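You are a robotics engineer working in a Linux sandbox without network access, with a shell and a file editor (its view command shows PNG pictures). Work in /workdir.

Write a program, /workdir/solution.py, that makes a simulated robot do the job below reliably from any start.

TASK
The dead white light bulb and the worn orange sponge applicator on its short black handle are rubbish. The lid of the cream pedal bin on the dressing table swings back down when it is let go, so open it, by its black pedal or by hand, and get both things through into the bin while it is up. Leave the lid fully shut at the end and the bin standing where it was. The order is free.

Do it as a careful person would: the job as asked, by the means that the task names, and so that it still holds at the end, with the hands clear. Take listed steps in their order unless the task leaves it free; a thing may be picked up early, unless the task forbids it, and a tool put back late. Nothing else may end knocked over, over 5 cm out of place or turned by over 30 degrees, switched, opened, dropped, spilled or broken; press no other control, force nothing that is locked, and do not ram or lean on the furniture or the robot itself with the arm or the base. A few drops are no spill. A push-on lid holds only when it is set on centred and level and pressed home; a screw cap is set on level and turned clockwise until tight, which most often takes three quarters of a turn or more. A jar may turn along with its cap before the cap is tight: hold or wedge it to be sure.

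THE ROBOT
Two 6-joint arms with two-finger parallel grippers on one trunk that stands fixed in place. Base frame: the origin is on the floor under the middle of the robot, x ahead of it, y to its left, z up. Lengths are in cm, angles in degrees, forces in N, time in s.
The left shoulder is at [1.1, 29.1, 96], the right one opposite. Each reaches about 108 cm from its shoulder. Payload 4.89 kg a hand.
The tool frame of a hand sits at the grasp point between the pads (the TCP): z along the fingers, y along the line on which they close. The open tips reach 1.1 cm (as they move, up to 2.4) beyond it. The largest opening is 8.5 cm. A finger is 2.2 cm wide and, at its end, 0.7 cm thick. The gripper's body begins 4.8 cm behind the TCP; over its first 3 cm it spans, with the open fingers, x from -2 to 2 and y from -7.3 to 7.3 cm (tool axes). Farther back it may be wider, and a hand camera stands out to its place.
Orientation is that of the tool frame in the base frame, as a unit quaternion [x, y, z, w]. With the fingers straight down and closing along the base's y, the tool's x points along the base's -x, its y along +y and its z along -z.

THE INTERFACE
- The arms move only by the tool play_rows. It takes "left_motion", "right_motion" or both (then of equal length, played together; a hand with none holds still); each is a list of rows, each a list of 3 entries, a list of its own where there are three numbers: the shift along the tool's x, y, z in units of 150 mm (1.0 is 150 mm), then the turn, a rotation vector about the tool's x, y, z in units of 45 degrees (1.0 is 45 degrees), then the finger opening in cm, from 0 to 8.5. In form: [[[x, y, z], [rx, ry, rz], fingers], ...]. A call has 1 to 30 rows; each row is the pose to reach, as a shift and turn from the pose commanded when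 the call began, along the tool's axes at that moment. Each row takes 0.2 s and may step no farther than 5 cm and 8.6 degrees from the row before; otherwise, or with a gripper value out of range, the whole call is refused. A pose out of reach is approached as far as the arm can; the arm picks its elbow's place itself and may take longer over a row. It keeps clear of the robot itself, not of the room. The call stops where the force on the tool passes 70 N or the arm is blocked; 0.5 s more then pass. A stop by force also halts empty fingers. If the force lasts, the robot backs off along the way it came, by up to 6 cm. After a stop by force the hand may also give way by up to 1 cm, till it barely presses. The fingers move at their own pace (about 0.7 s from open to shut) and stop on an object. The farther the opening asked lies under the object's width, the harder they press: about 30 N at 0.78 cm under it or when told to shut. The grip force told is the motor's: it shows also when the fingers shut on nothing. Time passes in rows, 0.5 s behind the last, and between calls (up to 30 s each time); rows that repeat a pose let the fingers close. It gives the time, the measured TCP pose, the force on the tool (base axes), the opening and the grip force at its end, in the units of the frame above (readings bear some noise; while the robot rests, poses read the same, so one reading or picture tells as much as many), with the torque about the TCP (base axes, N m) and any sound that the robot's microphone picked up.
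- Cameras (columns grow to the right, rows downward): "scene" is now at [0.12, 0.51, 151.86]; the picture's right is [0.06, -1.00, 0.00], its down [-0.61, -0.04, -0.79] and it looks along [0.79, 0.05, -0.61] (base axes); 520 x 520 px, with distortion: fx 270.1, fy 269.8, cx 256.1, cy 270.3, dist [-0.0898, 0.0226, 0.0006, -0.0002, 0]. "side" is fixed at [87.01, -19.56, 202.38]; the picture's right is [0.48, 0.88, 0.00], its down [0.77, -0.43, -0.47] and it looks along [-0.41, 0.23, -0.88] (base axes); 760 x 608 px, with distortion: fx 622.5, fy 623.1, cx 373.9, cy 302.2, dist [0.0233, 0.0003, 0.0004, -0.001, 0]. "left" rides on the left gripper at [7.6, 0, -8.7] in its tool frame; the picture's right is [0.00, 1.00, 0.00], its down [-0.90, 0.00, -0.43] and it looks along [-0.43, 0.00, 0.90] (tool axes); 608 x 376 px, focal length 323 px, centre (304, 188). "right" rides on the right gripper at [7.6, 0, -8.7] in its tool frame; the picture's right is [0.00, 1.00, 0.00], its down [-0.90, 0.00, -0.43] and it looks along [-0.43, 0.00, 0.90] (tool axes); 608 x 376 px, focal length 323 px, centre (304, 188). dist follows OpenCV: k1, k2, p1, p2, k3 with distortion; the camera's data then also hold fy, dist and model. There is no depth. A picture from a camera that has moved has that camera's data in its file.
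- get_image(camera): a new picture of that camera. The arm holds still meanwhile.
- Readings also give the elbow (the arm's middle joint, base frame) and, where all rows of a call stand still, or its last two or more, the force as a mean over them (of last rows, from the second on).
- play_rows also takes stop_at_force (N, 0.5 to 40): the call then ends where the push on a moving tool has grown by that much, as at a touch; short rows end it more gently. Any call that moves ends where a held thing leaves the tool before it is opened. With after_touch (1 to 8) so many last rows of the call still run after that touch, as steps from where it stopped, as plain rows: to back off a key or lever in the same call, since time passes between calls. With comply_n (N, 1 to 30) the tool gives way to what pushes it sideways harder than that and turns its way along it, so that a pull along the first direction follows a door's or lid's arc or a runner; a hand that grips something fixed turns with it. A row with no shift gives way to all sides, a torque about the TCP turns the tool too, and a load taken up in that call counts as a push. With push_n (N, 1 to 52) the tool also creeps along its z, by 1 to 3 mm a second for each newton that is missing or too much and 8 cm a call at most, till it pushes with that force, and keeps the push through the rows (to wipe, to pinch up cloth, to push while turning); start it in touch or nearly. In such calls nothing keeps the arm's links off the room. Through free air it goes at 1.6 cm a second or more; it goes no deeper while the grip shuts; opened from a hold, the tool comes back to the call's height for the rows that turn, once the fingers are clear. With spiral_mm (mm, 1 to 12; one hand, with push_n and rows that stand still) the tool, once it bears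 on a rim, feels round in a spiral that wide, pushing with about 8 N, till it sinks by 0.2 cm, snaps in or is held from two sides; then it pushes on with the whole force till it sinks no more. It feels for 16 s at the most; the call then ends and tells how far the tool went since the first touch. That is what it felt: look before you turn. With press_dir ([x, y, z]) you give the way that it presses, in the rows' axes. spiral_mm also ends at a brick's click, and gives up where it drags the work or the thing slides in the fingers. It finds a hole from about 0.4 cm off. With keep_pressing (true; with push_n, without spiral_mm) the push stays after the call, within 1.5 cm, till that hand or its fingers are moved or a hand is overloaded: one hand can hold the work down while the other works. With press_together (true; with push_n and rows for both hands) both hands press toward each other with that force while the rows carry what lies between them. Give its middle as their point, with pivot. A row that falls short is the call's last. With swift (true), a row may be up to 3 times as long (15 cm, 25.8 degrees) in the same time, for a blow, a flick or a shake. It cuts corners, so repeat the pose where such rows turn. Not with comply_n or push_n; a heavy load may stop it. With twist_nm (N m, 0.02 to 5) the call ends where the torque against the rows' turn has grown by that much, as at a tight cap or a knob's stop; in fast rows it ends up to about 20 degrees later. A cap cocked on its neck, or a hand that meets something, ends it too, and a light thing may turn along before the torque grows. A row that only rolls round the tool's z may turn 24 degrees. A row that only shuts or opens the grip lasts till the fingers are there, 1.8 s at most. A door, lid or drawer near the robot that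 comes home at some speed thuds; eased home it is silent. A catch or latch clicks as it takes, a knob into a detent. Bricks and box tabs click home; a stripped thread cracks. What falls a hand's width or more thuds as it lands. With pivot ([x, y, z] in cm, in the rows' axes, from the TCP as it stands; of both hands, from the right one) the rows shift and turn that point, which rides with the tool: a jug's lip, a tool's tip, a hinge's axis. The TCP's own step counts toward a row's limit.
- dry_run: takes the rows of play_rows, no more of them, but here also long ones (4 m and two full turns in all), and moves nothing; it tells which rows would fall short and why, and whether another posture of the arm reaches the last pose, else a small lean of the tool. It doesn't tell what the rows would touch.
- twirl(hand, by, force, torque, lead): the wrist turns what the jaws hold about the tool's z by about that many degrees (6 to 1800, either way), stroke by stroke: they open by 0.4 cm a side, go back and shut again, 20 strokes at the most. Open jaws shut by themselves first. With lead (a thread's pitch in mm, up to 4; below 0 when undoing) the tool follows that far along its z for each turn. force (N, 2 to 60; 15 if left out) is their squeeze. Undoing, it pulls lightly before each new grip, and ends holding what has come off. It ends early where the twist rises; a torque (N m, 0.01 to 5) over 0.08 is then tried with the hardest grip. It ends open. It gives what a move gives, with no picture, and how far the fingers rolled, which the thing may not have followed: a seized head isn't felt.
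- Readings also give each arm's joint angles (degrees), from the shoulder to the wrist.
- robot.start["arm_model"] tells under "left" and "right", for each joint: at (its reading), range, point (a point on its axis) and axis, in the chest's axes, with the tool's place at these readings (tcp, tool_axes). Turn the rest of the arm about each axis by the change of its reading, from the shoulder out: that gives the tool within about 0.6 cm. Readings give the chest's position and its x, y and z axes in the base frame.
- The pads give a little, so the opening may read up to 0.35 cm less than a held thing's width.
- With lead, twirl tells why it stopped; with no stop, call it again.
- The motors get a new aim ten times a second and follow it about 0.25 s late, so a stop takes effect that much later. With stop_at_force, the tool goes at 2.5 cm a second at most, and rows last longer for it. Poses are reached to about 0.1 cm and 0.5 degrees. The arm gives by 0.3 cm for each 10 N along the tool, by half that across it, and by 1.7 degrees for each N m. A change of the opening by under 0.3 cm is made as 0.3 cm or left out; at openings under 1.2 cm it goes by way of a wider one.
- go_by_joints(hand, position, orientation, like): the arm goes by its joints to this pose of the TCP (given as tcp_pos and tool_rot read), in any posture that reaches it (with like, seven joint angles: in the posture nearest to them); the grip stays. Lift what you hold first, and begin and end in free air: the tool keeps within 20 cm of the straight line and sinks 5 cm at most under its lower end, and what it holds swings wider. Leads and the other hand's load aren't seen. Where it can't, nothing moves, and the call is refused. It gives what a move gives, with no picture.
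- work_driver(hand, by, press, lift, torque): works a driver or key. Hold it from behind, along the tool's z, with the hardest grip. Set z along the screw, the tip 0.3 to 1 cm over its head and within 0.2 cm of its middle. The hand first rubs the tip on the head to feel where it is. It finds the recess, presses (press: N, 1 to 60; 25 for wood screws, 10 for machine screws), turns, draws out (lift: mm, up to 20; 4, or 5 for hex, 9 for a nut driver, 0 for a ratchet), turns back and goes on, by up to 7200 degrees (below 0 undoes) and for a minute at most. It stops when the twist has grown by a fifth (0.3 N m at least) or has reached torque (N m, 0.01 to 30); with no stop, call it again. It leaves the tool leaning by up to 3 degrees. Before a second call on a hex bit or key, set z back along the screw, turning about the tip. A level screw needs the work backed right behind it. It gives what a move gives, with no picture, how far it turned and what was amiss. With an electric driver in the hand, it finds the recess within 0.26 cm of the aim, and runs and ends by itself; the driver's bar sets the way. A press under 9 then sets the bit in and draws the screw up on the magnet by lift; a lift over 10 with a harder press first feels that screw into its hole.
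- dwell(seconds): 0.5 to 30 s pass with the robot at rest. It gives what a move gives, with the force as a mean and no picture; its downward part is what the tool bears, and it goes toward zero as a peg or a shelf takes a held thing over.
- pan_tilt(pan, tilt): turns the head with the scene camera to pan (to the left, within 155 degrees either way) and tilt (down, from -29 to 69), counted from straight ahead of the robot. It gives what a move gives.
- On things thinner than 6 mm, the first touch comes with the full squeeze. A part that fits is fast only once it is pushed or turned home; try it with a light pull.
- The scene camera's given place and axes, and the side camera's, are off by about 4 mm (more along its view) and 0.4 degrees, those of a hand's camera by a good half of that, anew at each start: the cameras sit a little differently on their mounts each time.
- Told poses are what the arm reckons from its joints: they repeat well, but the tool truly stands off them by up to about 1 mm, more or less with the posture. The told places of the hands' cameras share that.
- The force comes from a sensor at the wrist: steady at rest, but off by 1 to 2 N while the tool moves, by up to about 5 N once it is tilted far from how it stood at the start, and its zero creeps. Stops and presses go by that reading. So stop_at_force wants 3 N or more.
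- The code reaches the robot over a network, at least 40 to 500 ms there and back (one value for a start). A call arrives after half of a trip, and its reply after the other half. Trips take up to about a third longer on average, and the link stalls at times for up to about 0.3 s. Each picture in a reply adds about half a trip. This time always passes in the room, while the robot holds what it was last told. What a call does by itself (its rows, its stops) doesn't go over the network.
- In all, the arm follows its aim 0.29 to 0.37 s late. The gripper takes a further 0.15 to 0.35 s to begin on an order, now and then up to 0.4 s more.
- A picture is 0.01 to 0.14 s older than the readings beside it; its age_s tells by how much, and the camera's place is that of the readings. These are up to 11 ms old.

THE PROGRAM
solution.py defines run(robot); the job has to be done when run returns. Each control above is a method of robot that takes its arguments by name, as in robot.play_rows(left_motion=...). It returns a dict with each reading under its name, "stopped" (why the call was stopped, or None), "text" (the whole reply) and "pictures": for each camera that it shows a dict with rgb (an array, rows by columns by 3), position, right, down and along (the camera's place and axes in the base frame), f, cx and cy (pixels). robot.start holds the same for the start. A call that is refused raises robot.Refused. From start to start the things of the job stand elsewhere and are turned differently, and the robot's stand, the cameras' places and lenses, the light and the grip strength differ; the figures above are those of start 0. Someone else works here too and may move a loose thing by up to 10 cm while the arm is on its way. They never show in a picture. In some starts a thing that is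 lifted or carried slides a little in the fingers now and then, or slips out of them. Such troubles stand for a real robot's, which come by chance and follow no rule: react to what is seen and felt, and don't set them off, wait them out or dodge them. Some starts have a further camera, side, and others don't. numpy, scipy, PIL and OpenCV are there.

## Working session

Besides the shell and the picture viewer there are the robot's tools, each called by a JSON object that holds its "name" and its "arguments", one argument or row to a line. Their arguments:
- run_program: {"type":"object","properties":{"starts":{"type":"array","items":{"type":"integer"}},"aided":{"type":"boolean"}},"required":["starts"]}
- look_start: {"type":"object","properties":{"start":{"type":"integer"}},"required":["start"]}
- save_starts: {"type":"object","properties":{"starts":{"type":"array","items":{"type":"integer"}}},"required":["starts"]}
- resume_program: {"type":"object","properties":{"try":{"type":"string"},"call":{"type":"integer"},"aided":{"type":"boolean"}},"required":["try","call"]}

Start 0 reads:
time: 0.0
left_tcp_pos: [35.09, 16.61, 145.97]
left_tool_rot: [0.0, 1.0, 0.0, 0.0]
left_ft_force: [0.0, 0.0, 0.0]
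left_torque: [0.0, 0.0, 0.0]
left_grip_width: 8.53
left_grasp_force: 0.0
left_joint angles: [20.8, 4.5, 0.0, 31.3, 35.8, 90.0, 20.8]
left_elbow: [8.8, 40.21, 138.41]
right_tcp_pos: [35.47, -15.72, 145.95]
right_tool_rot: [0.0, 1.0, -0.001, 0.0]
right_ft_force: [0.0, 0.0, 0.0]
right_torque: [0.0, 0.0, 0.0]
right_grip_width: 8.53
right_grasp_force: 0.1
right_joint angles: [22.0, 5.8, 0.0, 29.8, 35.6, 90.0, 22.0]
right_elbow: [9.7, -39.71, 138.33]
chest position: [-0.01, -0.0, 96.0]
chest axes: [[1.0, -0.0002, 0.0], [0.0002, 1.0, 0.0], [0.0, 0.0, 1.0]]
head pan, tilt: [3.4, 37.9]
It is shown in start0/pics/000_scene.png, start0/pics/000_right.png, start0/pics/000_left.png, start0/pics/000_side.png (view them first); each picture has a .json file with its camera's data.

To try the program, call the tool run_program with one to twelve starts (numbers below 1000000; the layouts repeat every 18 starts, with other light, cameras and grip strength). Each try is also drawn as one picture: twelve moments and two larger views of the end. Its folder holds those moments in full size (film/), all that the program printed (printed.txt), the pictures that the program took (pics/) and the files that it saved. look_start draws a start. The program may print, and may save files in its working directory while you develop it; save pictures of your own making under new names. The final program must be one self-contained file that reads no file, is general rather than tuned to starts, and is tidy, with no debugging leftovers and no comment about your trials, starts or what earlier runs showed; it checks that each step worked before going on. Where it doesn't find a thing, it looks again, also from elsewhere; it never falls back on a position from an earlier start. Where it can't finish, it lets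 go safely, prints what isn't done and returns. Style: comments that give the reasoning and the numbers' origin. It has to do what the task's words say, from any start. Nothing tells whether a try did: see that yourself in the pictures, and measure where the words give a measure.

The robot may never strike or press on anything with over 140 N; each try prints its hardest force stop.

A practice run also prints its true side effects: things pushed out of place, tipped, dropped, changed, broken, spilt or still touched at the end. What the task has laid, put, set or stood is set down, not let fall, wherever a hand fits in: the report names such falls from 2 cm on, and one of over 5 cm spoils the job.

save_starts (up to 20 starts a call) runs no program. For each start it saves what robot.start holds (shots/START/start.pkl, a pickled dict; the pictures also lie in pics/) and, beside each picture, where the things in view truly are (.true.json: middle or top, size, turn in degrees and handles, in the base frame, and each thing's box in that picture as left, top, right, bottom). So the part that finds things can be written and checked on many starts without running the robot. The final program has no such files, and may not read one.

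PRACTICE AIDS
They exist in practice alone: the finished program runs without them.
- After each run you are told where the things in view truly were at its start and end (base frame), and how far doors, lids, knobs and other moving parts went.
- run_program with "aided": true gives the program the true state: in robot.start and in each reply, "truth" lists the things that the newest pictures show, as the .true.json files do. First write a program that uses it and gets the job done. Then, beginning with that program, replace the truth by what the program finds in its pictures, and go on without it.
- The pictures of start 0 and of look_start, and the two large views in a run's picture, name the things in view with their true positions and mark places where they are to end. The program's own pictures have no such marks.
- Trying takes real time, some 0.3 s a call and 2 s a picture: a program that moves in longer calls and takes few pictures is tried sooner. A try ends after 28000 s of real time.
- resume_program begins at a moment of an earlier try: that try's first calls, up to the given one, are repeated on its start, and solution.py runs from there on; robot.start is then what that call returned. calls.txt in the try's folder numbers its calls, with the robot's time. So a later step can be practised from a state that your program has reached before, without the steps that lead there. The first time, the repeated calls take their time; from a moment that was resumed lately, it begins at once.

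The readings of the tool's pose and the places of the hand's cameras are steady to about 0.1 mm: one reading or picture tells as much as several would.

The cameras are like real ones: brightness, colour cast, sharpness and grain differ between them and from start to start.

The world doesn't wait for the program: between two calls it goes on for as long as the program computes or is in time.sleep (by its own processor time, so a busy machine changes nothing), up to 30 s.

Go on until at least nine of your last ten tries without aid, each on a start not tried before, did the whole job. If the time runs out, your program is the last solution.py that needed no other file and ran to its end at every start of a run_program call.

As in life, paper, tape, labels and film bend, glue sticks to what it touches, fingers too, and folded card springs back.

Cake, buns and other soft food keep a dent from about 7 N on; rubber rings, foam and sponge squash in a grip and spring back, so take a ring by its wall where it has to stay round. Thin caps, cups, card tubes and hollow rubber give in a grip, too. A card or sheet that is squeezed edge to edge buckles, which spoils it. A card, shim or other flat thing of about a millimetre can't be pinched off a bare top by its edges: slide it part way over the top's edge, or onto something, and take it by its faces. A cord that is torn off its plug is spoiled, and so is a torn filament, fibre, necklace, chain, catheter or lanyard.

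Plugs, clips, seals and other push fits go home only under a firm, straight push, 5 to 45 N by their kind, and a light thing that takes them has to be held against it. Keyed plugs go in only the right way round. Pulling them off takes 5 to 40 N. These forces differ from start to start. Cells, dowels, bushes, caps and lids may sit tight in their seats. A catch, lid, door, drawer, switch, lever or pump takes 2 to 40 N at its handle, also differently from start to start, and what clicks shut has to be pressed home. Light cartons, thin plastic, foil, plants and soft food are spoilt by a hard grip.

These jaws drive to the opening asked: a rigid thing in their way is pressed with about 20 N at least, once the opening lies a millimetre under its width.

```bash
cd /workdir; ls -laR . | head -60; for f in start0/pics/*.json; do echo $f; cat $f; echo; done; nproc; python3 -V; pip list 2>/dev/null | head -60
```

```text
.:
total 16
drwxr-xr-x  4 agent agent 4096 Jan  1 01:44 .
drwxr-xr-x 22 root  root  4096 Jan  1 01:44 ..
drwxr-xr-x  2 agent agent 4096 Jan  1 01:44 pics
drwxr-xr-x  3 agent agent 4096 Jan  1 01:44 start0

./pics:
total 8
drwxr-xr-x 2 agent agent 4096 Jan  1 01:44 .
drwxr-xr-x 4 agent agent 4096 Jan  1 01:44 ..

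./start0:
total 12
drwxr-xr-x 3 agent agent 4096 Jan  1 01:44 .
drwxr-xr-x 4 agent agent 4096 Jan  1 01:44 ..
drwxr-xr-x 2 agent agent 4096 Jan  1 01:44 pics

./start0/pics:
total 1776
drwxr-xr-x 2 agent agent   4096 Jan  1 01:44 .
drwxr-xr-x 3 agent agent   4096 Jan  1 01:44 ..
-rw-r--r-- 1 agent agent    193 Jan  1  1970 000_left.json
-rw-r--r-- 1 agent agent 298556 Jan  1  1970 000_left.png
-rw-r--r-- 1 agent agent    196 Jan  1  1970 000_right.json
-rw-r--r-- 1 agent agent 325130 Jan  1  1970 000_right.png
-rw-r--r-- 1 agent agent    272 Jan  1  1970 000_scene.json
-rw-r--r-- 1 agent agent 455684 Jan  1  1970 000_scene.png
-rw-r--r-- 1 agent agent    272 Jan  1  1970 000_side.json
-rw-r--r-- 1 agent agent 707618 Jan  1  1970 000_side.png
start0/pics/000_left.json
{"position": [27.53, 16.54, 154.6], "right": [0.001, 1.0, -0.0012], "down": [0.9034, -0.0004, 0.4288], "along": [0.4288, -0.0014, -0.9034], "f": 323.2, "cx": 304.0, "cy": 188.0, "age_s": 0.073}
start0/pics/000_right.json
{"position": [27.87, -15.68, 154.61], "right": [0.0018, 1.0, -0.0022], "down": [0.9035, -0.0006, 0.4285], "along": [0.4285, -0.0028, -0.9035], "f": 323.2, "cx": 304.0, "cy": 188.0, "age_s": 0.076}
start0/pics/000_scene.json
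{"position": [0.12, 0.51, 151.86], "right": [0.0588, -0.9983, 0.0], "down": [-0.6139, -0.0361, -0.7886], "along": [0.7872, 0.0463, -0.615], "f": 270.1, "cx": 256.1, "cy": 270.3, "fy": 269.8, "dist": [-0.0898, 0.0226, 0.0006, -0.0002, 0], "model": "radial", "age_s": 0.068}
start0/pics/000_side.json
{"position": [87.01, -19.56, 202.38], "right": [0.4823, 0.876, 0.0], "down": [0.7724, -0.4252, -0.4719], "along": [-0.4134, 0.2276, -0.8817], "f": 622.5, "cx": 373.9, "cy": 302.2, "fy": 623.1, "dist": [0.0233, 0.0003, 0.0004, -0.001, 0], "model": "radial", "age_s": 0.085}
2
Python 3.13.15
```

View /workdir/start0/pics/000_scene.png

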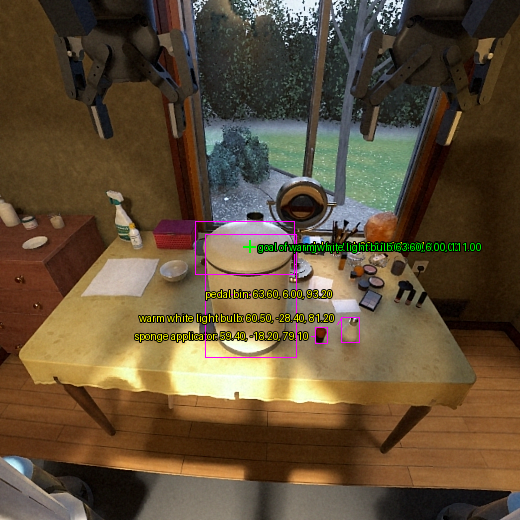

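View /workdir/start0/pics/000_side.png

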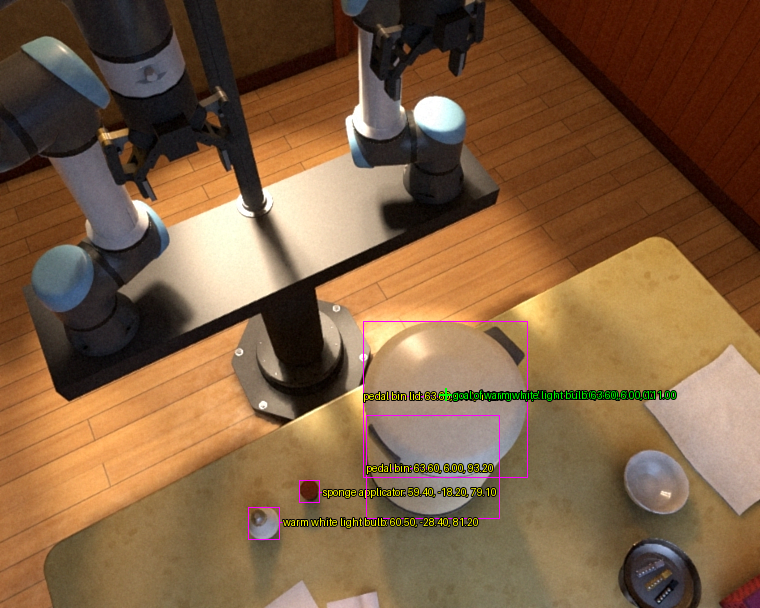

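View /workdir/start0/pics/000_left.png

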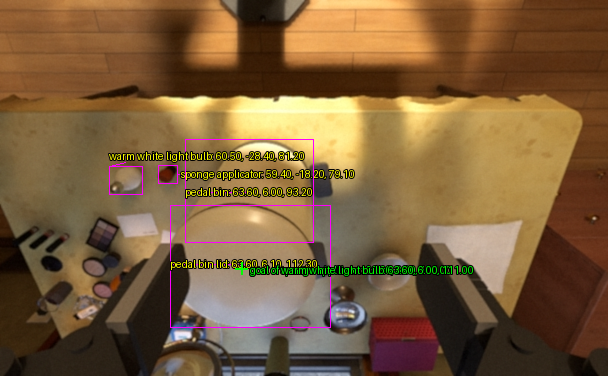

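View /workdir/start0/pics/000_right.png

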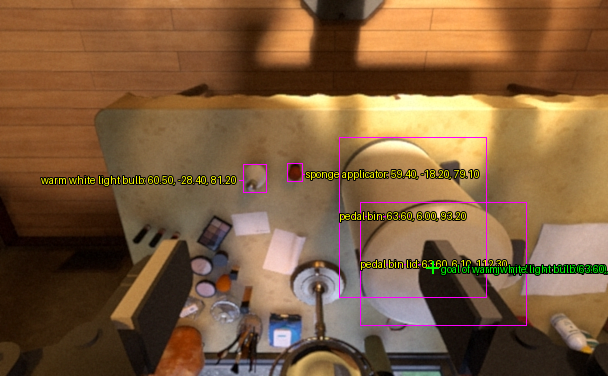

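{"name": "save_starts", "arguments": {
  "starts": [0,1,2,3,4,5,6,7,8,9,10,11,12,13,14,15,16,17]
}}

```text
shots/0: start.pkl, pics/000_scene.true.json, pics/000_right.true.json, pics/000_left.true.json, pics/000_side.true.json
shots/1: start.pkl, pics/000_scene.true.json, pics/000_right.true.json, pics/000_left.true.json, pics/000_side.true.json
shots/2: start.pkl, pics/000_scene.true.json, pics/000_right.true.json, pics/000_left.true.json, pics/000_side.true.json
shots/3: start.pkl, pics/000_scene.true.json, pics/000_right.true.json, pics/000_left.true.json, pics/000_side.true.json
shots/4: start.pkl, pics/000_scene.true.json, pics/000_right.true.json, pics/000_left.true.json, pics/000_side.true.json
shots/5: start.pkl, pics/000_scene.true.json, pics/000_right.true.json, pics/000_left.true.json, pics/000_side.true.json
shots/6: start.pkl, pics/000_scene.true.json, pics/000_right.true.json, pics/000_left.true.json, pics/000_side.true.json
shots/7: start.pkl, pics/000_scene.true.json, pics/000_right.true.json, pics/000_left.true.json, pics/000_side.true.json
shots/8: start.pkl, pics/000_scene.true.json, pics/000_right.true.json, pics/000_left.true.json, pics/000_side.true.json
shots/9: start.pkl, pics/000_scene.true.json, pics/000_right.true.json, pics/000_left.true.json, pics/000_side.true.json
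shots/10: start.pkl, pics/000_scene.true.json, pics/000_right.true.json, pics/000_left.true.json, pics/000_side.true.json
shots/11: start.pkl, pics/000_scene.true.json, pics/000_right.true.json, pics/000_left.true.json, pics/000_side.true.json
shots/12: start.pkl, pics/000_scene.true.json, pics/000_right.true.json, pics/000_left.true.json, pics/000_side.true.json
shots/13: start.pkl, pics/000_scene.true.json, pics/000_right.true.json, pics/000_left.true.json, pics/000_side.true.json
shots/14: start.pkl, pics/000_scene.true.json, pics/000_right.true.json, pics/000_left.true.json, pics/000_side.true.json
shots/15: start.pkl, pics/000_scene.true.json, pics/000_right.true.json, pics/000_left.true.json, pics/000_side.true.json
shots/16: start.pkl, pics/000_scene.true.json, pics/000_right.true.json, pics/000_left.true.json, pics/000_side.true.json
shots/17: start.pkl, pics/000_scene.true.json, pics/000_right.true.json, pics/000_left.true.json, pics/000_side.true.json
```

```bash
cd /workdir; ls shots/0 shots/0/pics; cat shots/0/pics/000_scene.true.json; echo; cat shots/0/pics/000_left.true.json; echo; python3 -c "
import pickle,pprint
d=pickle.load(open('shots/0/start.pkl','rb'))
for k,v in d.items():
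    if k=='pictures':
        for c,p in v.items():
            print(c,{a:(b.shape if hasattr(b,'shape') and a=='rgb' else b) for a,b in p.items()})
    else:
        print(k); pprint.pprint(v,width=200)
import numpy,scipy,cv2,PIL
print(numpy.__version__,scipy.__version__,cv2.__version__,PIL.__version__)
"
```

```text
shots/0:
pics
start.pkl

shots/0/pics:
000_left.json
000_left.png
000_left.true.json
000_right.json
000_right.png
000_right.true.json
000_scene.json
000_scene.png
000_scene.true.json
000_side.json
000_side.png
000_side.true.json
{"time_s": 0.0, "things": [{"name": "pedal bin lid", "centre": [63.6, 6.1, 112.3], "handles": [[61.1, 19.5, 111.1]], "moves": "turns", "axis": [0.98, 0.18, 0.0], "pivot": [65.9, -6.3, 110.9], "now": -0.0, "shut_open": [0.0, 94.0], "box": [195, 221, 294, 274]}, {"name": "sponge applicator", "centre": [59.4, -18.2, 79.1], "size": [3.6, 3.4, 6.1], "yaw": 148.0, "tilt": 0, "foot_top_z": [76.0, 82.1], "box": [315, 327, 327, 343]}, {"name": "pedal bin", "centre": [63.6, 6.0, 93.2], "size": [25.0, 25.0, 34.5], "yaw": -169.0, "tilt": 0, "foot_top_z": [76.0, 110.5], "box": [205, 234, 296, 357]}, {"name": "warm white light bulb", "centre": [60.5, -28.4, 81.2], "size": [5.8, 5.8, 10.5], "yaw": 90.0, "tilt": 0, "foot_top_z": [76.0, 86.5], "box": [341, 317, 359, 342]}]}
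{"time_s": 0.0, "things": [{"name": "pedal bin lid", "centre": [63.6, 6.1, 112.3], "handles": [[61.1, 19.5, 111.1]], "moves": "turns", "axis": [0.98, 0.18, 0.0], "pivot": [65.9, -6.3, 110.9], "now": -0.0, "shut_open": [0.0, 94.0], "box": [170, 205, 330, 327]}, {"name": "sponge applicator", "centre": [59.4, -18.2, 79.1], "size": [3.6, 3.4, 6.1], "yaw": 148.0, "tilt": 0, "foot_top_z": [76.0, 82.1], "box": [158, 165, 177, 183]}, {"name": "pedal bin", "centre": [63.6, 6.0, 93.2], "size": [25.0, 25.0, 34.5], "yaw": -169.0, "tilt": 0, "foot_top_z": [76.0, 110.5], "box": [185, 139, 313, 242]}, {"name": "warm white light bulb", "centre": [60.5, -28.4, 81.2], "size": [5.8, 5.8, 10.5], "yaw": 90.0, "tilt": 0, "foot_top_z": [76.0, 86.5], "box": [109, 166, 142, 194]}]}
stopped
None
text
('time: 0.0\n'
 'left_tcp_pos: [35.09, 16.61, 145.97]\n'
 'left_tool_rot: [0.0, 1.0, 0.0, 0.0]\n'
 'left_ft_force: [0.0, 0.0, 0.0]\n'
 'left_torque: [0.0, 0.0, 0.0]\n'
 'left_grip_width: 8.53\n'
 'left_grasp_force: 0.0\n'
 'left_joint angles: [20.8, 4.5, 0.0, 31.3, 35.8, 90.0, 20.8]\n'
 'left_elbow: [8.8, 40.21, 138.41]\n'
 'right_tcp_pos: [35.47, -15.72, 145.95]\n'
 'right_tool_rot: [0.0, 1.0, -0.001, 0.0]\n'
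 'right_ft_force: [0.0, 0.0, 0.0]\n'
 'right_torque: [0.0, 0.0, 0.0]\n'
 'right_grip_width: 8.53\n'
 'right_grasp_force: 0.1\n'
 'right_joint angles: [22.0, 5.8, 0.0, 29.8, 35.6, 90.0, 22.0]\n'
 'right_elbow: [9.7, -39.71, 138.33]\n'
 'chest position: [-0.01, -0.0, 96.0]\n'
 'chest axes: [[1.0, -0.0002, 0.0], [0.0002, 1.0, 0.0], [0.0, 0.0, 1.0]]\n'
 'head pan, tilt: [3.4, 37.9]')
time
0.0
left_tcp_pos
[35.09, 16.61, 145.97]
left_tool_rot
[0.0, 1.0, 0.0, 0.0]
left_ft_force
[0.0, 0.0, 0.0]
left_torque
[0.0, 0.0, 0.0]
left_grip_width
8.53
left_grasp_force
0.0
left_joint angles
[20.8, 4.5, 0.0, 31.3, 35.8, 90.0, 20.8]
left_elbow
[8.8, 40.21, 138.41]
right_tcp_pos
[35.47, -15.72, 145.95]
right_tool_rot
[0.0, 1.0, -0.001, 0.0]
right_ft_force
[0.0, 0.0, 0.0]
right_torque
[0.0, 0.0, 0.0]
right_grip_width
8.53
right_grasp_force
0.1
right_joint angles
[22.0, 5.8, 0.0, 29.8, 35.6, 90.0, 22.0]
right_elbow
[9.7, -39.71, 138.33]
chest position
[-0.01, -0.0, 96.0]
chest axes
[[1.0, -0.0002, 0.0], [0.0002, 1.0, 0.0], [0.0, 0.0, 1.0]]
head pan, tilt
[3.4, 37.9]
scene {'position': array([1.2000e-01, 5.1000e-01, 1.5186e+02]), 'right': array([ 0.0588, -0.9983,  0.    ]), 'down': array([-0.6139, -0.0361, -0.7886]), 'along': array([ 0.7872,  0.0463, -0.615 ]), 'f': 270.1, 'cx': 256.1, 'cy': 270.3, 'fy': 269.8, 'dist': array([-0.0898,  0.0226,  0.0006, -0.0002,  0.    ]), 'model': 'radial', 'age_s': 0.068, 'rgb': (520, 520, 3)}
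right {'position': array([ 27.87, -15.68, 154.61]), 'right': array([ 0.0018,  1.    , -0.0022]), 'down': array([ 9.035e-01, -6.000e-04,  4.285e-01]), 'along': array([ 0.4285, -0.0028, -0.9035]), 'f': 323.2, 'cx': 304.0, 'cy': 188.0, 'age_s': 0.076, 'rgb': (376, 608, 3)}
left {'position': array([ 27.53,  16.54, 154.6 ]), 'right': array([ 0.001 ,  1.    , -0.0012]), 'down': array([ 9.034e-01, -4.000e-04,  4.288e-01]), 'along': array([ 0.4288, -0.0014, -0.9034]), 'f': 323.2, 'cx': 304.0, 'cy': 188.0, 'age_s': 0.073, 'rgb': (376, 608, 3)}
side {'position': array([ 87.01, -19.56, 202.38]), 'right': array([0.4823, 0.876 , 0.    ]), 'down': array([ 0.7724, -0.4252, -0.4719]), 'along': array([-0.4134,  0.2276, -0.8817]), 'f': 622.5, 'cx': 373.9, 'cy': 302.2, 'fy': 623.1, 'dist': array([ 0.0233,  0.0003,  0.0004, -0.001 ,  0.    ]), 'model': 'radial', 'age_s': 0.085, 'rgb': (608, 760, 3)}
arm_model
{'left': {'at': [20.82, 4.45, 0.0, 31.32, 35.8, 90.0, 20.83],
          'axis': [[0.0, 0.0, -1.0], [0.3554, 0.9347, 0.0], [0.0, 0.0, 0.0], [0.3554, 0.9347, 0.0], [-0.3554, -0.9347, 0.0], [0.9347, -0.3554, 0.0006], [-0.0006, 0.0001, 1.0]],
          'point': [[6.0, 42.0, 0.0], [1.1, 29.1, 0.0], [1.1, 29.1, 0.0], [8.83, 40.17, 42.37], [30.25, 32.03, 74.18], [25.74, 20.16, 74.18], [35.09, 16.6, 64.18]],
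          'range': [[-170.0, 170.0], [-95.0, 112.0], [0.0, 0.0], [2.0, 164.0], [-66.0, 273.0], [-170.0, 170.0], [-175.0, 175.0]],
          'slides': [False, False, False, False, False, False, False],
          'tcp': [35.1, 16.6, 49.98],
          'tool_axes': [[-1.0, -0.0002, -0.0006], [-0.0002, 1.0, -0.0001], [0.0006, -0.0001, -1.0]]},
 'right': {'at': [21.95, 5.84, 0.0, 29.78, 35.59, 90.05, 21.98],
           'axis': [[0.0, 0.0, 1.0], [-0.3738, 0.9275, 0.0], [0.0, 0.0, 0.0], [-0.3738, 0.9275, 0.0], [0.3738, -0.9275, 0.0], [-0.9275, -0.3738, 0.0005], [-0.0001, -0.0009, -1.0]],
           'point': [[6.0, -42.0, 0.0], [0.84, -29.2, 0.0], [0.84, -29.2, 0.0], [9.75, -39.73, 42.28], [30.93, -31.2, 74.15], [26.18, -19.42, 74.15], [35.45, -15.69, 64.14]],
           'range': [[-170.0, 170.0], [-95.0, 112.0], [0.0, 0.0], [2.0, 164.0], [-66.0, 273.0], [-170.0, 170.0], [-175.0, 175.0]],
           'slides': [False, False, False, False, False, False, False],
           'tcp': [35.45, -15.7, 49.94],
           'tool_axes': [[-1.0, 0.0005, 0.0001], [0.0005, 1.0, -0.0009], [-0.0001, -0.0009, -1.0]]}}
2.3.5 1.16.1 4.12.0 12.3.0
```

```bash
cd /workdir; python3 -c "
import json,glob,pickle,numpy as np
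for s in range(18):
    T={}
    for c in ['scene','left','right','side']:
        try:
            for t in json.load(open(f'shots/{s}/pics/000_{c}.true.json'))['things']: T[t['name']]=t
        except FileNotFoundError: pass
    d=pickle.load(open(f'shots/{s}/start.pkl','rb'))
    print('---',s,list(d['pictures']),d['left_tcp_pos'],d['right_tcp_pos'],d['head pan, tilt'],d['chest position'], d['pictures']['scene']['f'])
    for n,t in T.items():
        print('  ',n,{k:v for k,v in t.items() if k not in('name','box')})
"
python3 -c "
from PIL import Image
for c in ['scene','side','left','right']:
  ims=[Image.open(f'/workdir/shots/{s}/pics/000_{c}.png') for s in range(18)]
  w,h=ims[0].size
  for k in range(3):
    M=Image.new('RGB',(w*3,h*2))
    for i in range(6): M.paste(ims[k*6+i],((i%3)*w,(i//3)*h))
    M.save(f'/tmp/m_{c}{k}.png')
"
```

```text
--- 0 ['scene', 'right', 'left', 'side'] [35.09, 16.61, 145.97] [35.47, -15.72, 145.95] [3.4, 37.9] [-0.01, -0.0, 96.0] 270.1
   pedal bin lid {'centre': [63.6, 6.1, 112.3], 'handles': [[61.1, 19.5, 111.1]], 'moves': 'turns', 'axis': [0.98, 0.18, 0.0], 'pivot': [65.9, -6.3, 110.9], 'now': -0.0, 'shut_open': [0.0, 94.0]}
   sponge applicator {'centre': [59.4, -18.2, 79.1], 'size': [3.6, 3.4, 6.1], 'yaw': 148.0, 'tilt': 0, 'foot_top_z': [76.0, 82.1]}
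   pedal bin {'centre': [63.6, 6.0, 93.2], 'size': [25.0, 25.0, 34.5], 'yaw': -169.0, 'tilt': 0, 'foot_top_z': [76.0, 110.5]}
   warm white light bulb {'centre': [60.5, -28.4, 81.2], 'size': [5.8, 5.8, 10.5], 'yaw': 90.0, 'tilt': 0, 'foot_top_z': [76.0, 86.5]}
--- 1 ['scene', 'right', 'left', 'side'] [37.33, 10.64, 145.96] [35.8, -15.05, 145.92] [-4.8, 34.8] [0.01, 0.0, 96.02] 306.9
   pedal bin lid {'centre': [65.9, 10.9, 112.3], 'handles': [[61.7, 23.8, 111.1]], 'moves': 'turns', 'axis': [0.95, 0.31, 0.0], 'pivot': [69.8, -1.1, 110.9], 'now': -0.0, 'shut_open': [0.0, 94.0]}
   sponge applicator {'centre': [57.1, -53.1, 79.1], 'size': [3.6, 3.4, 6.1], 'yaw': -118.0, 'tilt': 0, 'foot_top_z': [76.0, 82.1]}
   pedal bin {'centre': [65.9, 10.8, 93.2], 'size': [25.0, 25.0, 34.5], 'yaw': -162.0, 'tilt': 0, 'foot_top_z': [76.0, 110.5]}
   warm white light bulb {'centre': [57.0, -39.7, 81.2], 'size': [5.8, 5.8, 10.5], 'yaw': 85.0, 'tilt': 0, 'foot_top_z': [76.0, 86.5]}
--- 2 ['scene', 'right', 'left', 'side'] [36.3, 13.65, 145.99] [37.42, -10.2, 145.93] [6.0, 39.4] [0.01, -0.01, 96.0] 231.4
   pedal bin lid {'centre': [57.4, 14.0, 112.3], 'handles': [[48.7, 24.4, 111.1]], 'moves': 'turns', 'axis': [0.77, 0.64, 0.0], 'pivot': [65.5, 4.3, 110.9], 'now': -0.0, 'shut_open': [0.0, 94.0]}
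   sponge applicator {'centre': [43.7, -36.1, 79.1], 'size': [3.6, 3.4, 6.1], 'yaw': 76.0, 'tilt': 0, 'foot_top_z': [76.0, 82.1]}
   pedal bin {'centre': [57.5, 13.9, 93.2], 'size': [25.0, 25.0, 34.5], 'yaw': -140.0, 'tilt': 0, 'foot_top_z': [76.0, 110.5]}
   warm white light bulb {'centre': [62.7, -21.3, 81.2], 'size': [5.8, 5.8, 10.5], 'yaw': -157.0, 'tilt': 0, 'foot_top_z': [76.0, 86.5]}
--- 3 ['scene', 'right', 'left', 'side'] [37.66, 9.43, 145.9] [32.71, -20.86, 148.38] [-0.4, 37.8] [-0.01, 0.0, 96.02] 309.9
   pedal bin lid {'centre': [60.0, 8.9, 112.3], 'handles': [[48.7, 16.5, 111.1]], 'moves': 'turns', 'axis': [0.56, 0.83, 0.0], 'pivot': [70.5, 1.9, 110.9], 'now': -0.0, 'shut_open': [0.0, 94.0]}
   sponge applicator {'centre': [47.9, -39.1, 79.1], 'size': [3.6, 3.4, 6.1], 'yaw': -48.0, 'tilt': 0, 'foot_top_z': [76.0, 82.1]}
   pedal bin {'centre': [60.1, 8.9, 93.2], 'size': [25.0, 25.0, 34.5], 'yaw': -124.0, 'tilt': 0, 'foot_top_z': [76.0, 110.5]}
   warm white light bulb {'centre': [60.5, -42.0, 81.2], 'size': [5.8, 5.8, 10.5], 'yaw': 108.0, 'tilt': 0, 'foot_top_z': [76.0, 86.5]}
--- 4 ['scene', 'right', 'left', 'side'] [36.93, 11.93, 145.97] [34.22, -18.5, 145.97] [-3.0, 40.2] [0.0, -0.01, 95.99] 245.8
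   pedal bin lid {'centre': [69.3, 3.1, 112.3], 'handles': [[61.4, 14.1, 111.1]], 'moves': 'turns', 'axis': [0.81, 0.58, 0.0], 'pivot': [76.7, -7.2, 110.9], 'now': -0.0, 'shut_open': [0.0, 94.0]}
   sponge applicator {'centre': [56.3, -27.1, 79.1], 'size': [3.6, 3.4, 6.1], 'yaw': 177.0, 'tilt': 0, 'foot_top_z': [76.0, 82.1]}
   pedal bin {'centre': [69.4, 3.0, 93.2], 'size': [25.0, 25.0, 34.5], 'yaw': -144.0, 'tilt': 0, 'foot_top_z': [76.0, 110.5]}
   warm white light bulb {'centre': [57.4, -36.4, 81.2], 'size': [5.8, 5.8, 10.5], 'yaw': -89.0, 'tilt': 0, 'foot_top_z': [76.0, 86.5]}
--- 5 ['scene', 'right', 'left', 'side'] [33.51, 19.53, 145.99] [35.86, -14.96, 145.94] [4.4, 33.1] [0.0, -0.0, 96.01] 292.2
   pedal bin lid {'centre': [62.6, 18.5, 112.3], 'handles': [[49.2, 20.9, 111.1]], 'moves': 'turns', 'axis': [0.18, 0.98, 0.0], 'pivot': [75.0, 16.2, 110.9], 'now': -0.0, 'shut_open': [0.0, 94.0]}
   sponge applicator {'centre': [52.6, -22.2, 79.1], 'size': [3.6, 3.4, 6.1], 'yaw': -7.0, 'tilt': 0, 'foot_top_z': [76.0, 82.1]}
   pedal bin {'centre': [62.7, 18.5, 93.2], 'size': [25.0, 25.0, 34.5], 'yaw': -100.0, 'tilt': 0, 'foot_top_z': [76.0, 110.5]}
   warm white light bulb {'centre': [64.9, -24.0, 81.2], 'size': [5.8, 5.8, 10.5], 'yaw': -78.0, 'tilt': 0, 'foot_top_z': [76.0, 86.5]}
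--- 6 ['scene', 'right', 'left', 'side'] [37.83, 8.53, 145.96] [34.22, -18.29, 145.95] [-5.8, 32.0] [0.0, 0.01, 96.02] 263.8
   pedal bin lid {'centre': [72.8, 4.1, 112.3], 'handles': [[63.4, 13.8, 111.1]], 'moves': 'turns', 'axis': [0.72, 0.7, 0.0], 'pivot': [81.6, -5.0, 110.9], 'now': -0.0, 'shut_open': [0.0, 94.0]}
   sponge applicator {'centre': [60.1, -22.9, 79.1], 'size': [3.6, 3.4, 6.1], 'yaw': -99.0, 'tilt': 0, 'foot_top_z': [76.0, 82.1]}
   pedal bin {'centre': [72.9, 4.0, 93.2], 'size': [25.0, 25.0, 34.5], 'yaw': -136.0, 'tilt': 0, 'foot_top_z': [76.0, 110.5]}
   warm white light bulb {'centre': [60.4, -42.0, 81.2], 'size': [5.8, 5.8, 10.5], 'yaw': -164.0, 'tilt': 0, 'foot_top_z': [76.0, 86.5]}
--- 7 ['scene', 'right', 'left', 'side'] [51.28, 28.18, 122.95] [30.19, -24.33, 146.02] [-15.9, 34.6] [0.01, 0.0, 95.99] 245.1
   pedal bin lid {'centre': [63.5, -1.9, 112.3], 'handles': [[50.1, 0.4, 111.1]], 'moves': 'turns', 'axis': [0.17, 0.99, 0.0], 'pivot': [75.9, -4.0, 110.9], 'now': -0.0, 'shut_open': [0.0, 94.0]}
   sponge applicator {'centre': [43.1, -26.6, 79.1], 'size': [3.6, 3.4, 6.1], 'yaw': -49.0, 'tilt': 0, 'foot_top_z': [76.0, 82.1]}
   pedal bin {'centre': [63.6, -1.9, 93.2], 'size': [25.0, 25.0, 34.5], 'yaw': -100.0, 'tilt': 0, 'foot_top_z': [76.0, 110.5]}
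   warm white light bulb {'centre': [53.4, -46.6, 81.2], 'size': [5.8, 5.8, 10.5], 'yaw': 1.0, 'tilt': 0, 'foot_top_z': [76.0, 86.5]}
--- 8 ['scene', 'right', 'left', 'side'] [32.99, 20.43, 145.98] [35.99, -14.3, 145.91] [1.5, 35.8] [0.0, 0.02, 95.99] 269.9
   pedal bin lid {'centre': [67.6, 12.4, 112.3], 'handles': [[59.2, 23.1, 111.1]], 'moves': 'turns', 'axis': [0.79, 0.62, 0.0], 'pivot': [75.4, 2.5, 110.9], 'now': -0.0, 'shut_open': [0.0, 94.0]}
   sponge applicator {'centre': [60.6, -11.6, 79.1], 'size': [3.6, 3.4, 6.1], 'yaw': -23.0, 'tilt': 0, 'foot_top_z': [76.0, 82.1]}
   pedal bin {'centre': [67.7, 12.3, 93.2], 'size': [25.0, 25.0, 34.5], 'yaw': -142.0, 'tilt': 0, 'foot_top_z': [76.0, 110.5]}
   warm white light bulb {'centre': [59.8, -27.2, 81.2], 'size': [5.8, 5.8, 10.5], 'yaw': 150.0, 'tilt': 0, 'foot_top_z': [76.0, 86.5]}
--- 9 ['scene', 'right', 'left', 'side'] [37.07, 11.66, 146.05] [34.73, -17.25, 145.95] [-5.0, 40.0] [-0.0, 0.01, 96.01] 280.0
   pedal bin lid {'centre': [61.5, 8.4, 112.3], 'handles': [[58.3, 21.6, 111.1]], 'moves': 'turns', 'axis': [0.97, 0.23, 0.0], 'pivot': [64.4, -3.9, 110.9], 'now': -0.0, 'shut_open': [0.0, 94.0]}
   sponge applicator {'centre': [66.6, -29.5, 79.1], 'size': [3.6, 3.4, 6.1], 'yaw': -118.0, 'tilt': 0, 'foot_top_z': [76.0, 82.1]}
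   pedal bin {'centre': [61.5, 8.3, 93.2], 'size': [25.0, 25.0, 34.5], 'yaw': -167.0, 'tilt': 0, 'foot_top_z': [76.0, 110.5]}
   warm white light bulb {'centre': [56.6, -40.6, 81.2], 'size': [5.8, 5.8, 10.5], 'yaw': 37.0, 'tilt': 0, 'foot_top_z': [76.0, 86.5]}
--- 10 ['scene', 'right', 'left', 'side'] [35.19, 16.24, 145.98] [37.04, -11.57, 145.93] [-0.2, 38.4] [0.02, -0.01, 96.01] 265.5
   pedal bin lid {'centre': [71.4, 19.7, 112.3], 'handles': [[69.7, 33.2, 111.1]], 'moves': 'turns', 'axis': [0.99, 0.13, 0.0], 'pivot': [73.0, 7.2, 110.9], 'now': -0.0, 'shut_open': [0.0, 94.0]}
   sponge applicator {'centre': [61.0, -42.4, 79.1], 'size': [3.6, 3.4, 6.1], 'yaw': 48.0, 'tilt': 0, 'foot_top_z': [76.0, 82.1]}
   pedal bin {'centre': [71.4, 19.6, 93.2], 'size': [25.0, 25.0, 34.5], 'yaw': -173.0, 'tilt': 0, 'foot_top_z': [76.0, 110.5]}
   warm white light bulb {'centre': [52.6, -7.9, 81.2], 'size': [5.8, 5.8, 10.5], 'yaw': -90.0, 'tilt': 0, 'foot_top_z': [76.0, 86.5]}
--- 11 ['scene', 'right', 'left', 'side'] [31.19, 23.1, 146.02] [37.15, -11.25, 145.92] [5.7, 40.6] [0.0, -0.01, 96.0] 245.6
   pedal bin lid {'centre': [59.2, 20.4, 112.3], 'handles': [[52.0, 31.9, 111.1]], 'moves': 'turns', 'axis': [0.85, 0.53, 0.0], 'pivot': [65.9, 9.7, 110.9], 'now': -0.0, 'shut_open': [0.0, 94.0]}
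   sponge applicator {'centre': [54.4, -10.5, 79.1], 'size': [3.6, 3.4, 6.1], 'yaw': -66.0, 'tilt': 0, 'foot_top_z': [76.0, 82.1]}
   pedal bin {'centre': [59.3, 20.3, 93.2], 'size': [25.0, 25.0, 34.5], 'yaw': -148.0, 'tilt': 0, 'foot_top_z': [76.0, 110.5]}
   warm white light bulb {'centre': [55.8, -37.3, 81.2], 'size': [5.8, 5.8, 10.5], 'yaw': 1.0, 'tilt': 0, 'foot_top_z': [76.0, 86.5]}
--- 12 ['scene', 'right', 'left', 'side'] [37.09, 11.37, 145.96] [31.37, -22.71, 145.95] [-4.1, 36.7] [-0.01, 0.0, 96.0] 228.3
   pedal bin lid {'centre': [69.1, -1.6, 112.3], 'handles': [[63.4, 10.7, 111.1]], 'moves': 'turns', 'axis': [0.91, 0.42, 0.0], 'pivot': [74.3, -13.1, 110.9], 'now': -0.0, 'shut_open': [0.0, 94.0]}
   sponge applicator {'centre': [47.6, -38.6, 79.1], 'size': [3.6, 3.4, 6.1], 'yaw': -78.0, 'tilt': 0, 'foot_top_z': [76.0, 82.1]}
   pedal bin {'centre': [69.1, -1.7, 93.2], 'size': [25.0, 25.0, 34.5], 'yaw': -155.0, 'tilt': 0, 'foot_top_z': [76.0, 110.5]}
   warm white light bulb {'centre': [56.4, -42.6, 81.2], 'size': [5.8, 5.8, 10.5], 'yaw': -70.0, 'tilt': 0, 'foot_top_z': [76.0, 86.5]}
--- 13 ['scene', 'right', 'left', 'side'] [36.27, 13.77, 145.96] [36.9, -11.99, 145.95] [1.1, 34.9] [-0.01, -0.01, 96.0] 259.7
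   pedal bin lid {'centre': [67.8, 11.1, 112.3], 'handles': [[56.8, 19.2, 111.1]], 'moves': 'turns', 'axis': [0.59, 0.81, 0.0], 'pivot': [78.0, 3.7, 110.9], 'now': -0.0, 'shut_open': [0.0, 94.0]}
   sponge applicator {'centre': [61.3, -11.3, 79.1], 'size': [3.6, 3.4, 6.1], 'yaw': -53.0, 'tilt': 0, 'foot_top_z': [76.0, 82.1]}
   pedal bin {'centre': [67.9, 11.1, 93.2], 'size': [25.0, 25.0, 34.5], 'yaw': -126.0, 'tilt': 0, 'foot_top_z': [76.0, 110.5]}
   warm white light bulb {'centre': [52.3, -35.5, 81.2], 'size': [5.8, 5.8, 10.5], 'yaw': -144.0, 'tilt': 0, 'foot_top_z': [76.0, 86.5]}
--- 14 ['scene', 'right', 'left', 'side'] [35.09, 16.51, 145.91] [35.94, -14.69, 145.92] [-1.5, 35.3] [0.0, -0.0, 95.99] 268.2
   pedal bin lid {'centre': [63.6, 12.1, 112.3], 'handles': [[50.2, 14.2, 111.1]], 'moves': 'turns', 'axis': [0.15, 0.99, 0.0], 'pivot': [76.1, 10.2, 110.9], 'now': -0.0, 'shut_open': [0.0, 94.0]}
   sponge applicator {'centre': [59.6, -39.3, 79.1], 'size': [3.6, 3.4, 6.1], 'yaw': 157.0, 'tilt': 0, 'foot_top_z': [76.0, 82.1]}
   pedal bin {'centre': [63.7, 12.1, 93.2], 'size': [25.0, 25.0, 34.5], 'yaw': -99.0, 'tilt': 0, 'foot_top_z': [76.0, 110.5]}
   warm white light bulb {'centre': [47.4, -13.4, 81.2], 'size': [5.8, 5.8, 10.5], 'yaw': 23.0, 'tilt': 0, 'foot_top_z': [76.0, 86.5]}
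--- 15 ['scene', 'right', 'left', 'side'] [36.74, 12.41, 145.98] [31.9, -22.18, 145.98] [-2.1, 34.9] [-0.01, -0.01, 96.01] 223.1
   pedal bin lid {'centre': [64.3, 5.7, 112.3], 'handles': [[51.0, 8.5, 111.1]], 'moves': 'turns', 'axis': [0.21, 0.98, 0.0], 'pivot': [76.6, 3.1, 110.9], 'now': -0.0, 'shut_open': [0.0, 94.0]}
   sponge applicator {'centre': [62.1, -51.3, 79.1], 'size': [3.6, 3.4, 6.1], 'yaw': 21.0, 'tilt': 0, 'foot_top_z': [76.0, 82.1]}
   pedal bin {'centre': [64.4, 5.7, 93.2], 'size': [25.0, 25.0, 34.5], 'yaw': -102.0, 'tilt': 0, 'foot_top_z': [76.0, 110.5]}
   warm white light bulb {'centre': [47.9, -17.1, 81.2], 'size': [5.8, 5.8, 10.5], 'yaw': -127.0, 'tilt': 0, 'foot_top_z': [76.0, 86.5]}
--- 16 ['scene', 'right', 'left', 'side'] [32.53, 21.14, 146.02] [36.91, -11.77, 145.91] [11.4, 37.7] [-0.0, -0.01, 96.01] 271.8
   pedal bin lid {'centre': [62.4, 17.8, 112.3], 'handles': [[59.3, 31.0, 111.1]], 'moves': 'turns', 'axis': [0.97, 0.22, 0.0], 'pivot': [65.2, 5.5, 110.9], 'now': -0.0, 'shut_open': [0.0, 94.0]}
   sponge applicator {'centre': [61.1, -16.6, 79.1], 'size': [3.6, 3.4, 6.1], 'yaw': 61.0, 'tilt': 0, 'foot_top_z': [76.0, 82.1]}
   pedal bin {'centre': [62.4, 17.7, 93.2], 'size': [25.0, 25.0, 34.5], 'yaw': -167.0, 'tilt': 0, 'foot_top_z': [76.0, 110.5]}
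   warm white light bulb {'centre': [46.8, -9.5, 81.2], 'size': [5.8, 5.8, 10.5], 'yaw': -92.0, 'tilt': 0, 'foot_top_z': [76.0, 86.5]}
--- 17 ['scene', 'right', 'left', 'side'] [35.02, 16.78, 145.95] [34.96, -16.83, 145.93] [-2.4, 31.7] [-0.02, -0.01, 95.99] 255.6
   pedal bin lid {'centre': [63.3, 19.2, 112.3], 'handles': [[49.8, 20.8, 111.1]], 'moves': 'turns', 'axis': [0.12, 0.99, 0.0], 'pivot': [75.8, 17.7, 110.9], 'now': -0.0, 'shut_open': [0.0, 94.0]}
   sponge applicator {'centre': [52.0, -39.0, 79.1], 'size': [3.6, 3.4, 6.1], 'yaw': 16.0, 'tilt': 0, 'foot_top_z': [76.0, 82.1]}
   pedal bin {'centre': [63.4, 19.2, 93.2], 'size': [25.0, 25.0, 34.5], 'yaw': -97.0, 'tilt': 0, 'foot_top_z': [76.0, 110.5]}
   warm white light bulb {'centre': [53.4, -46.9, 81.2], 'size': [5.8, 5.8, 10.5], 'yaw': 15.0, 'tilt': 0, 'foot_top_z': [76.0, 86.5]}
```

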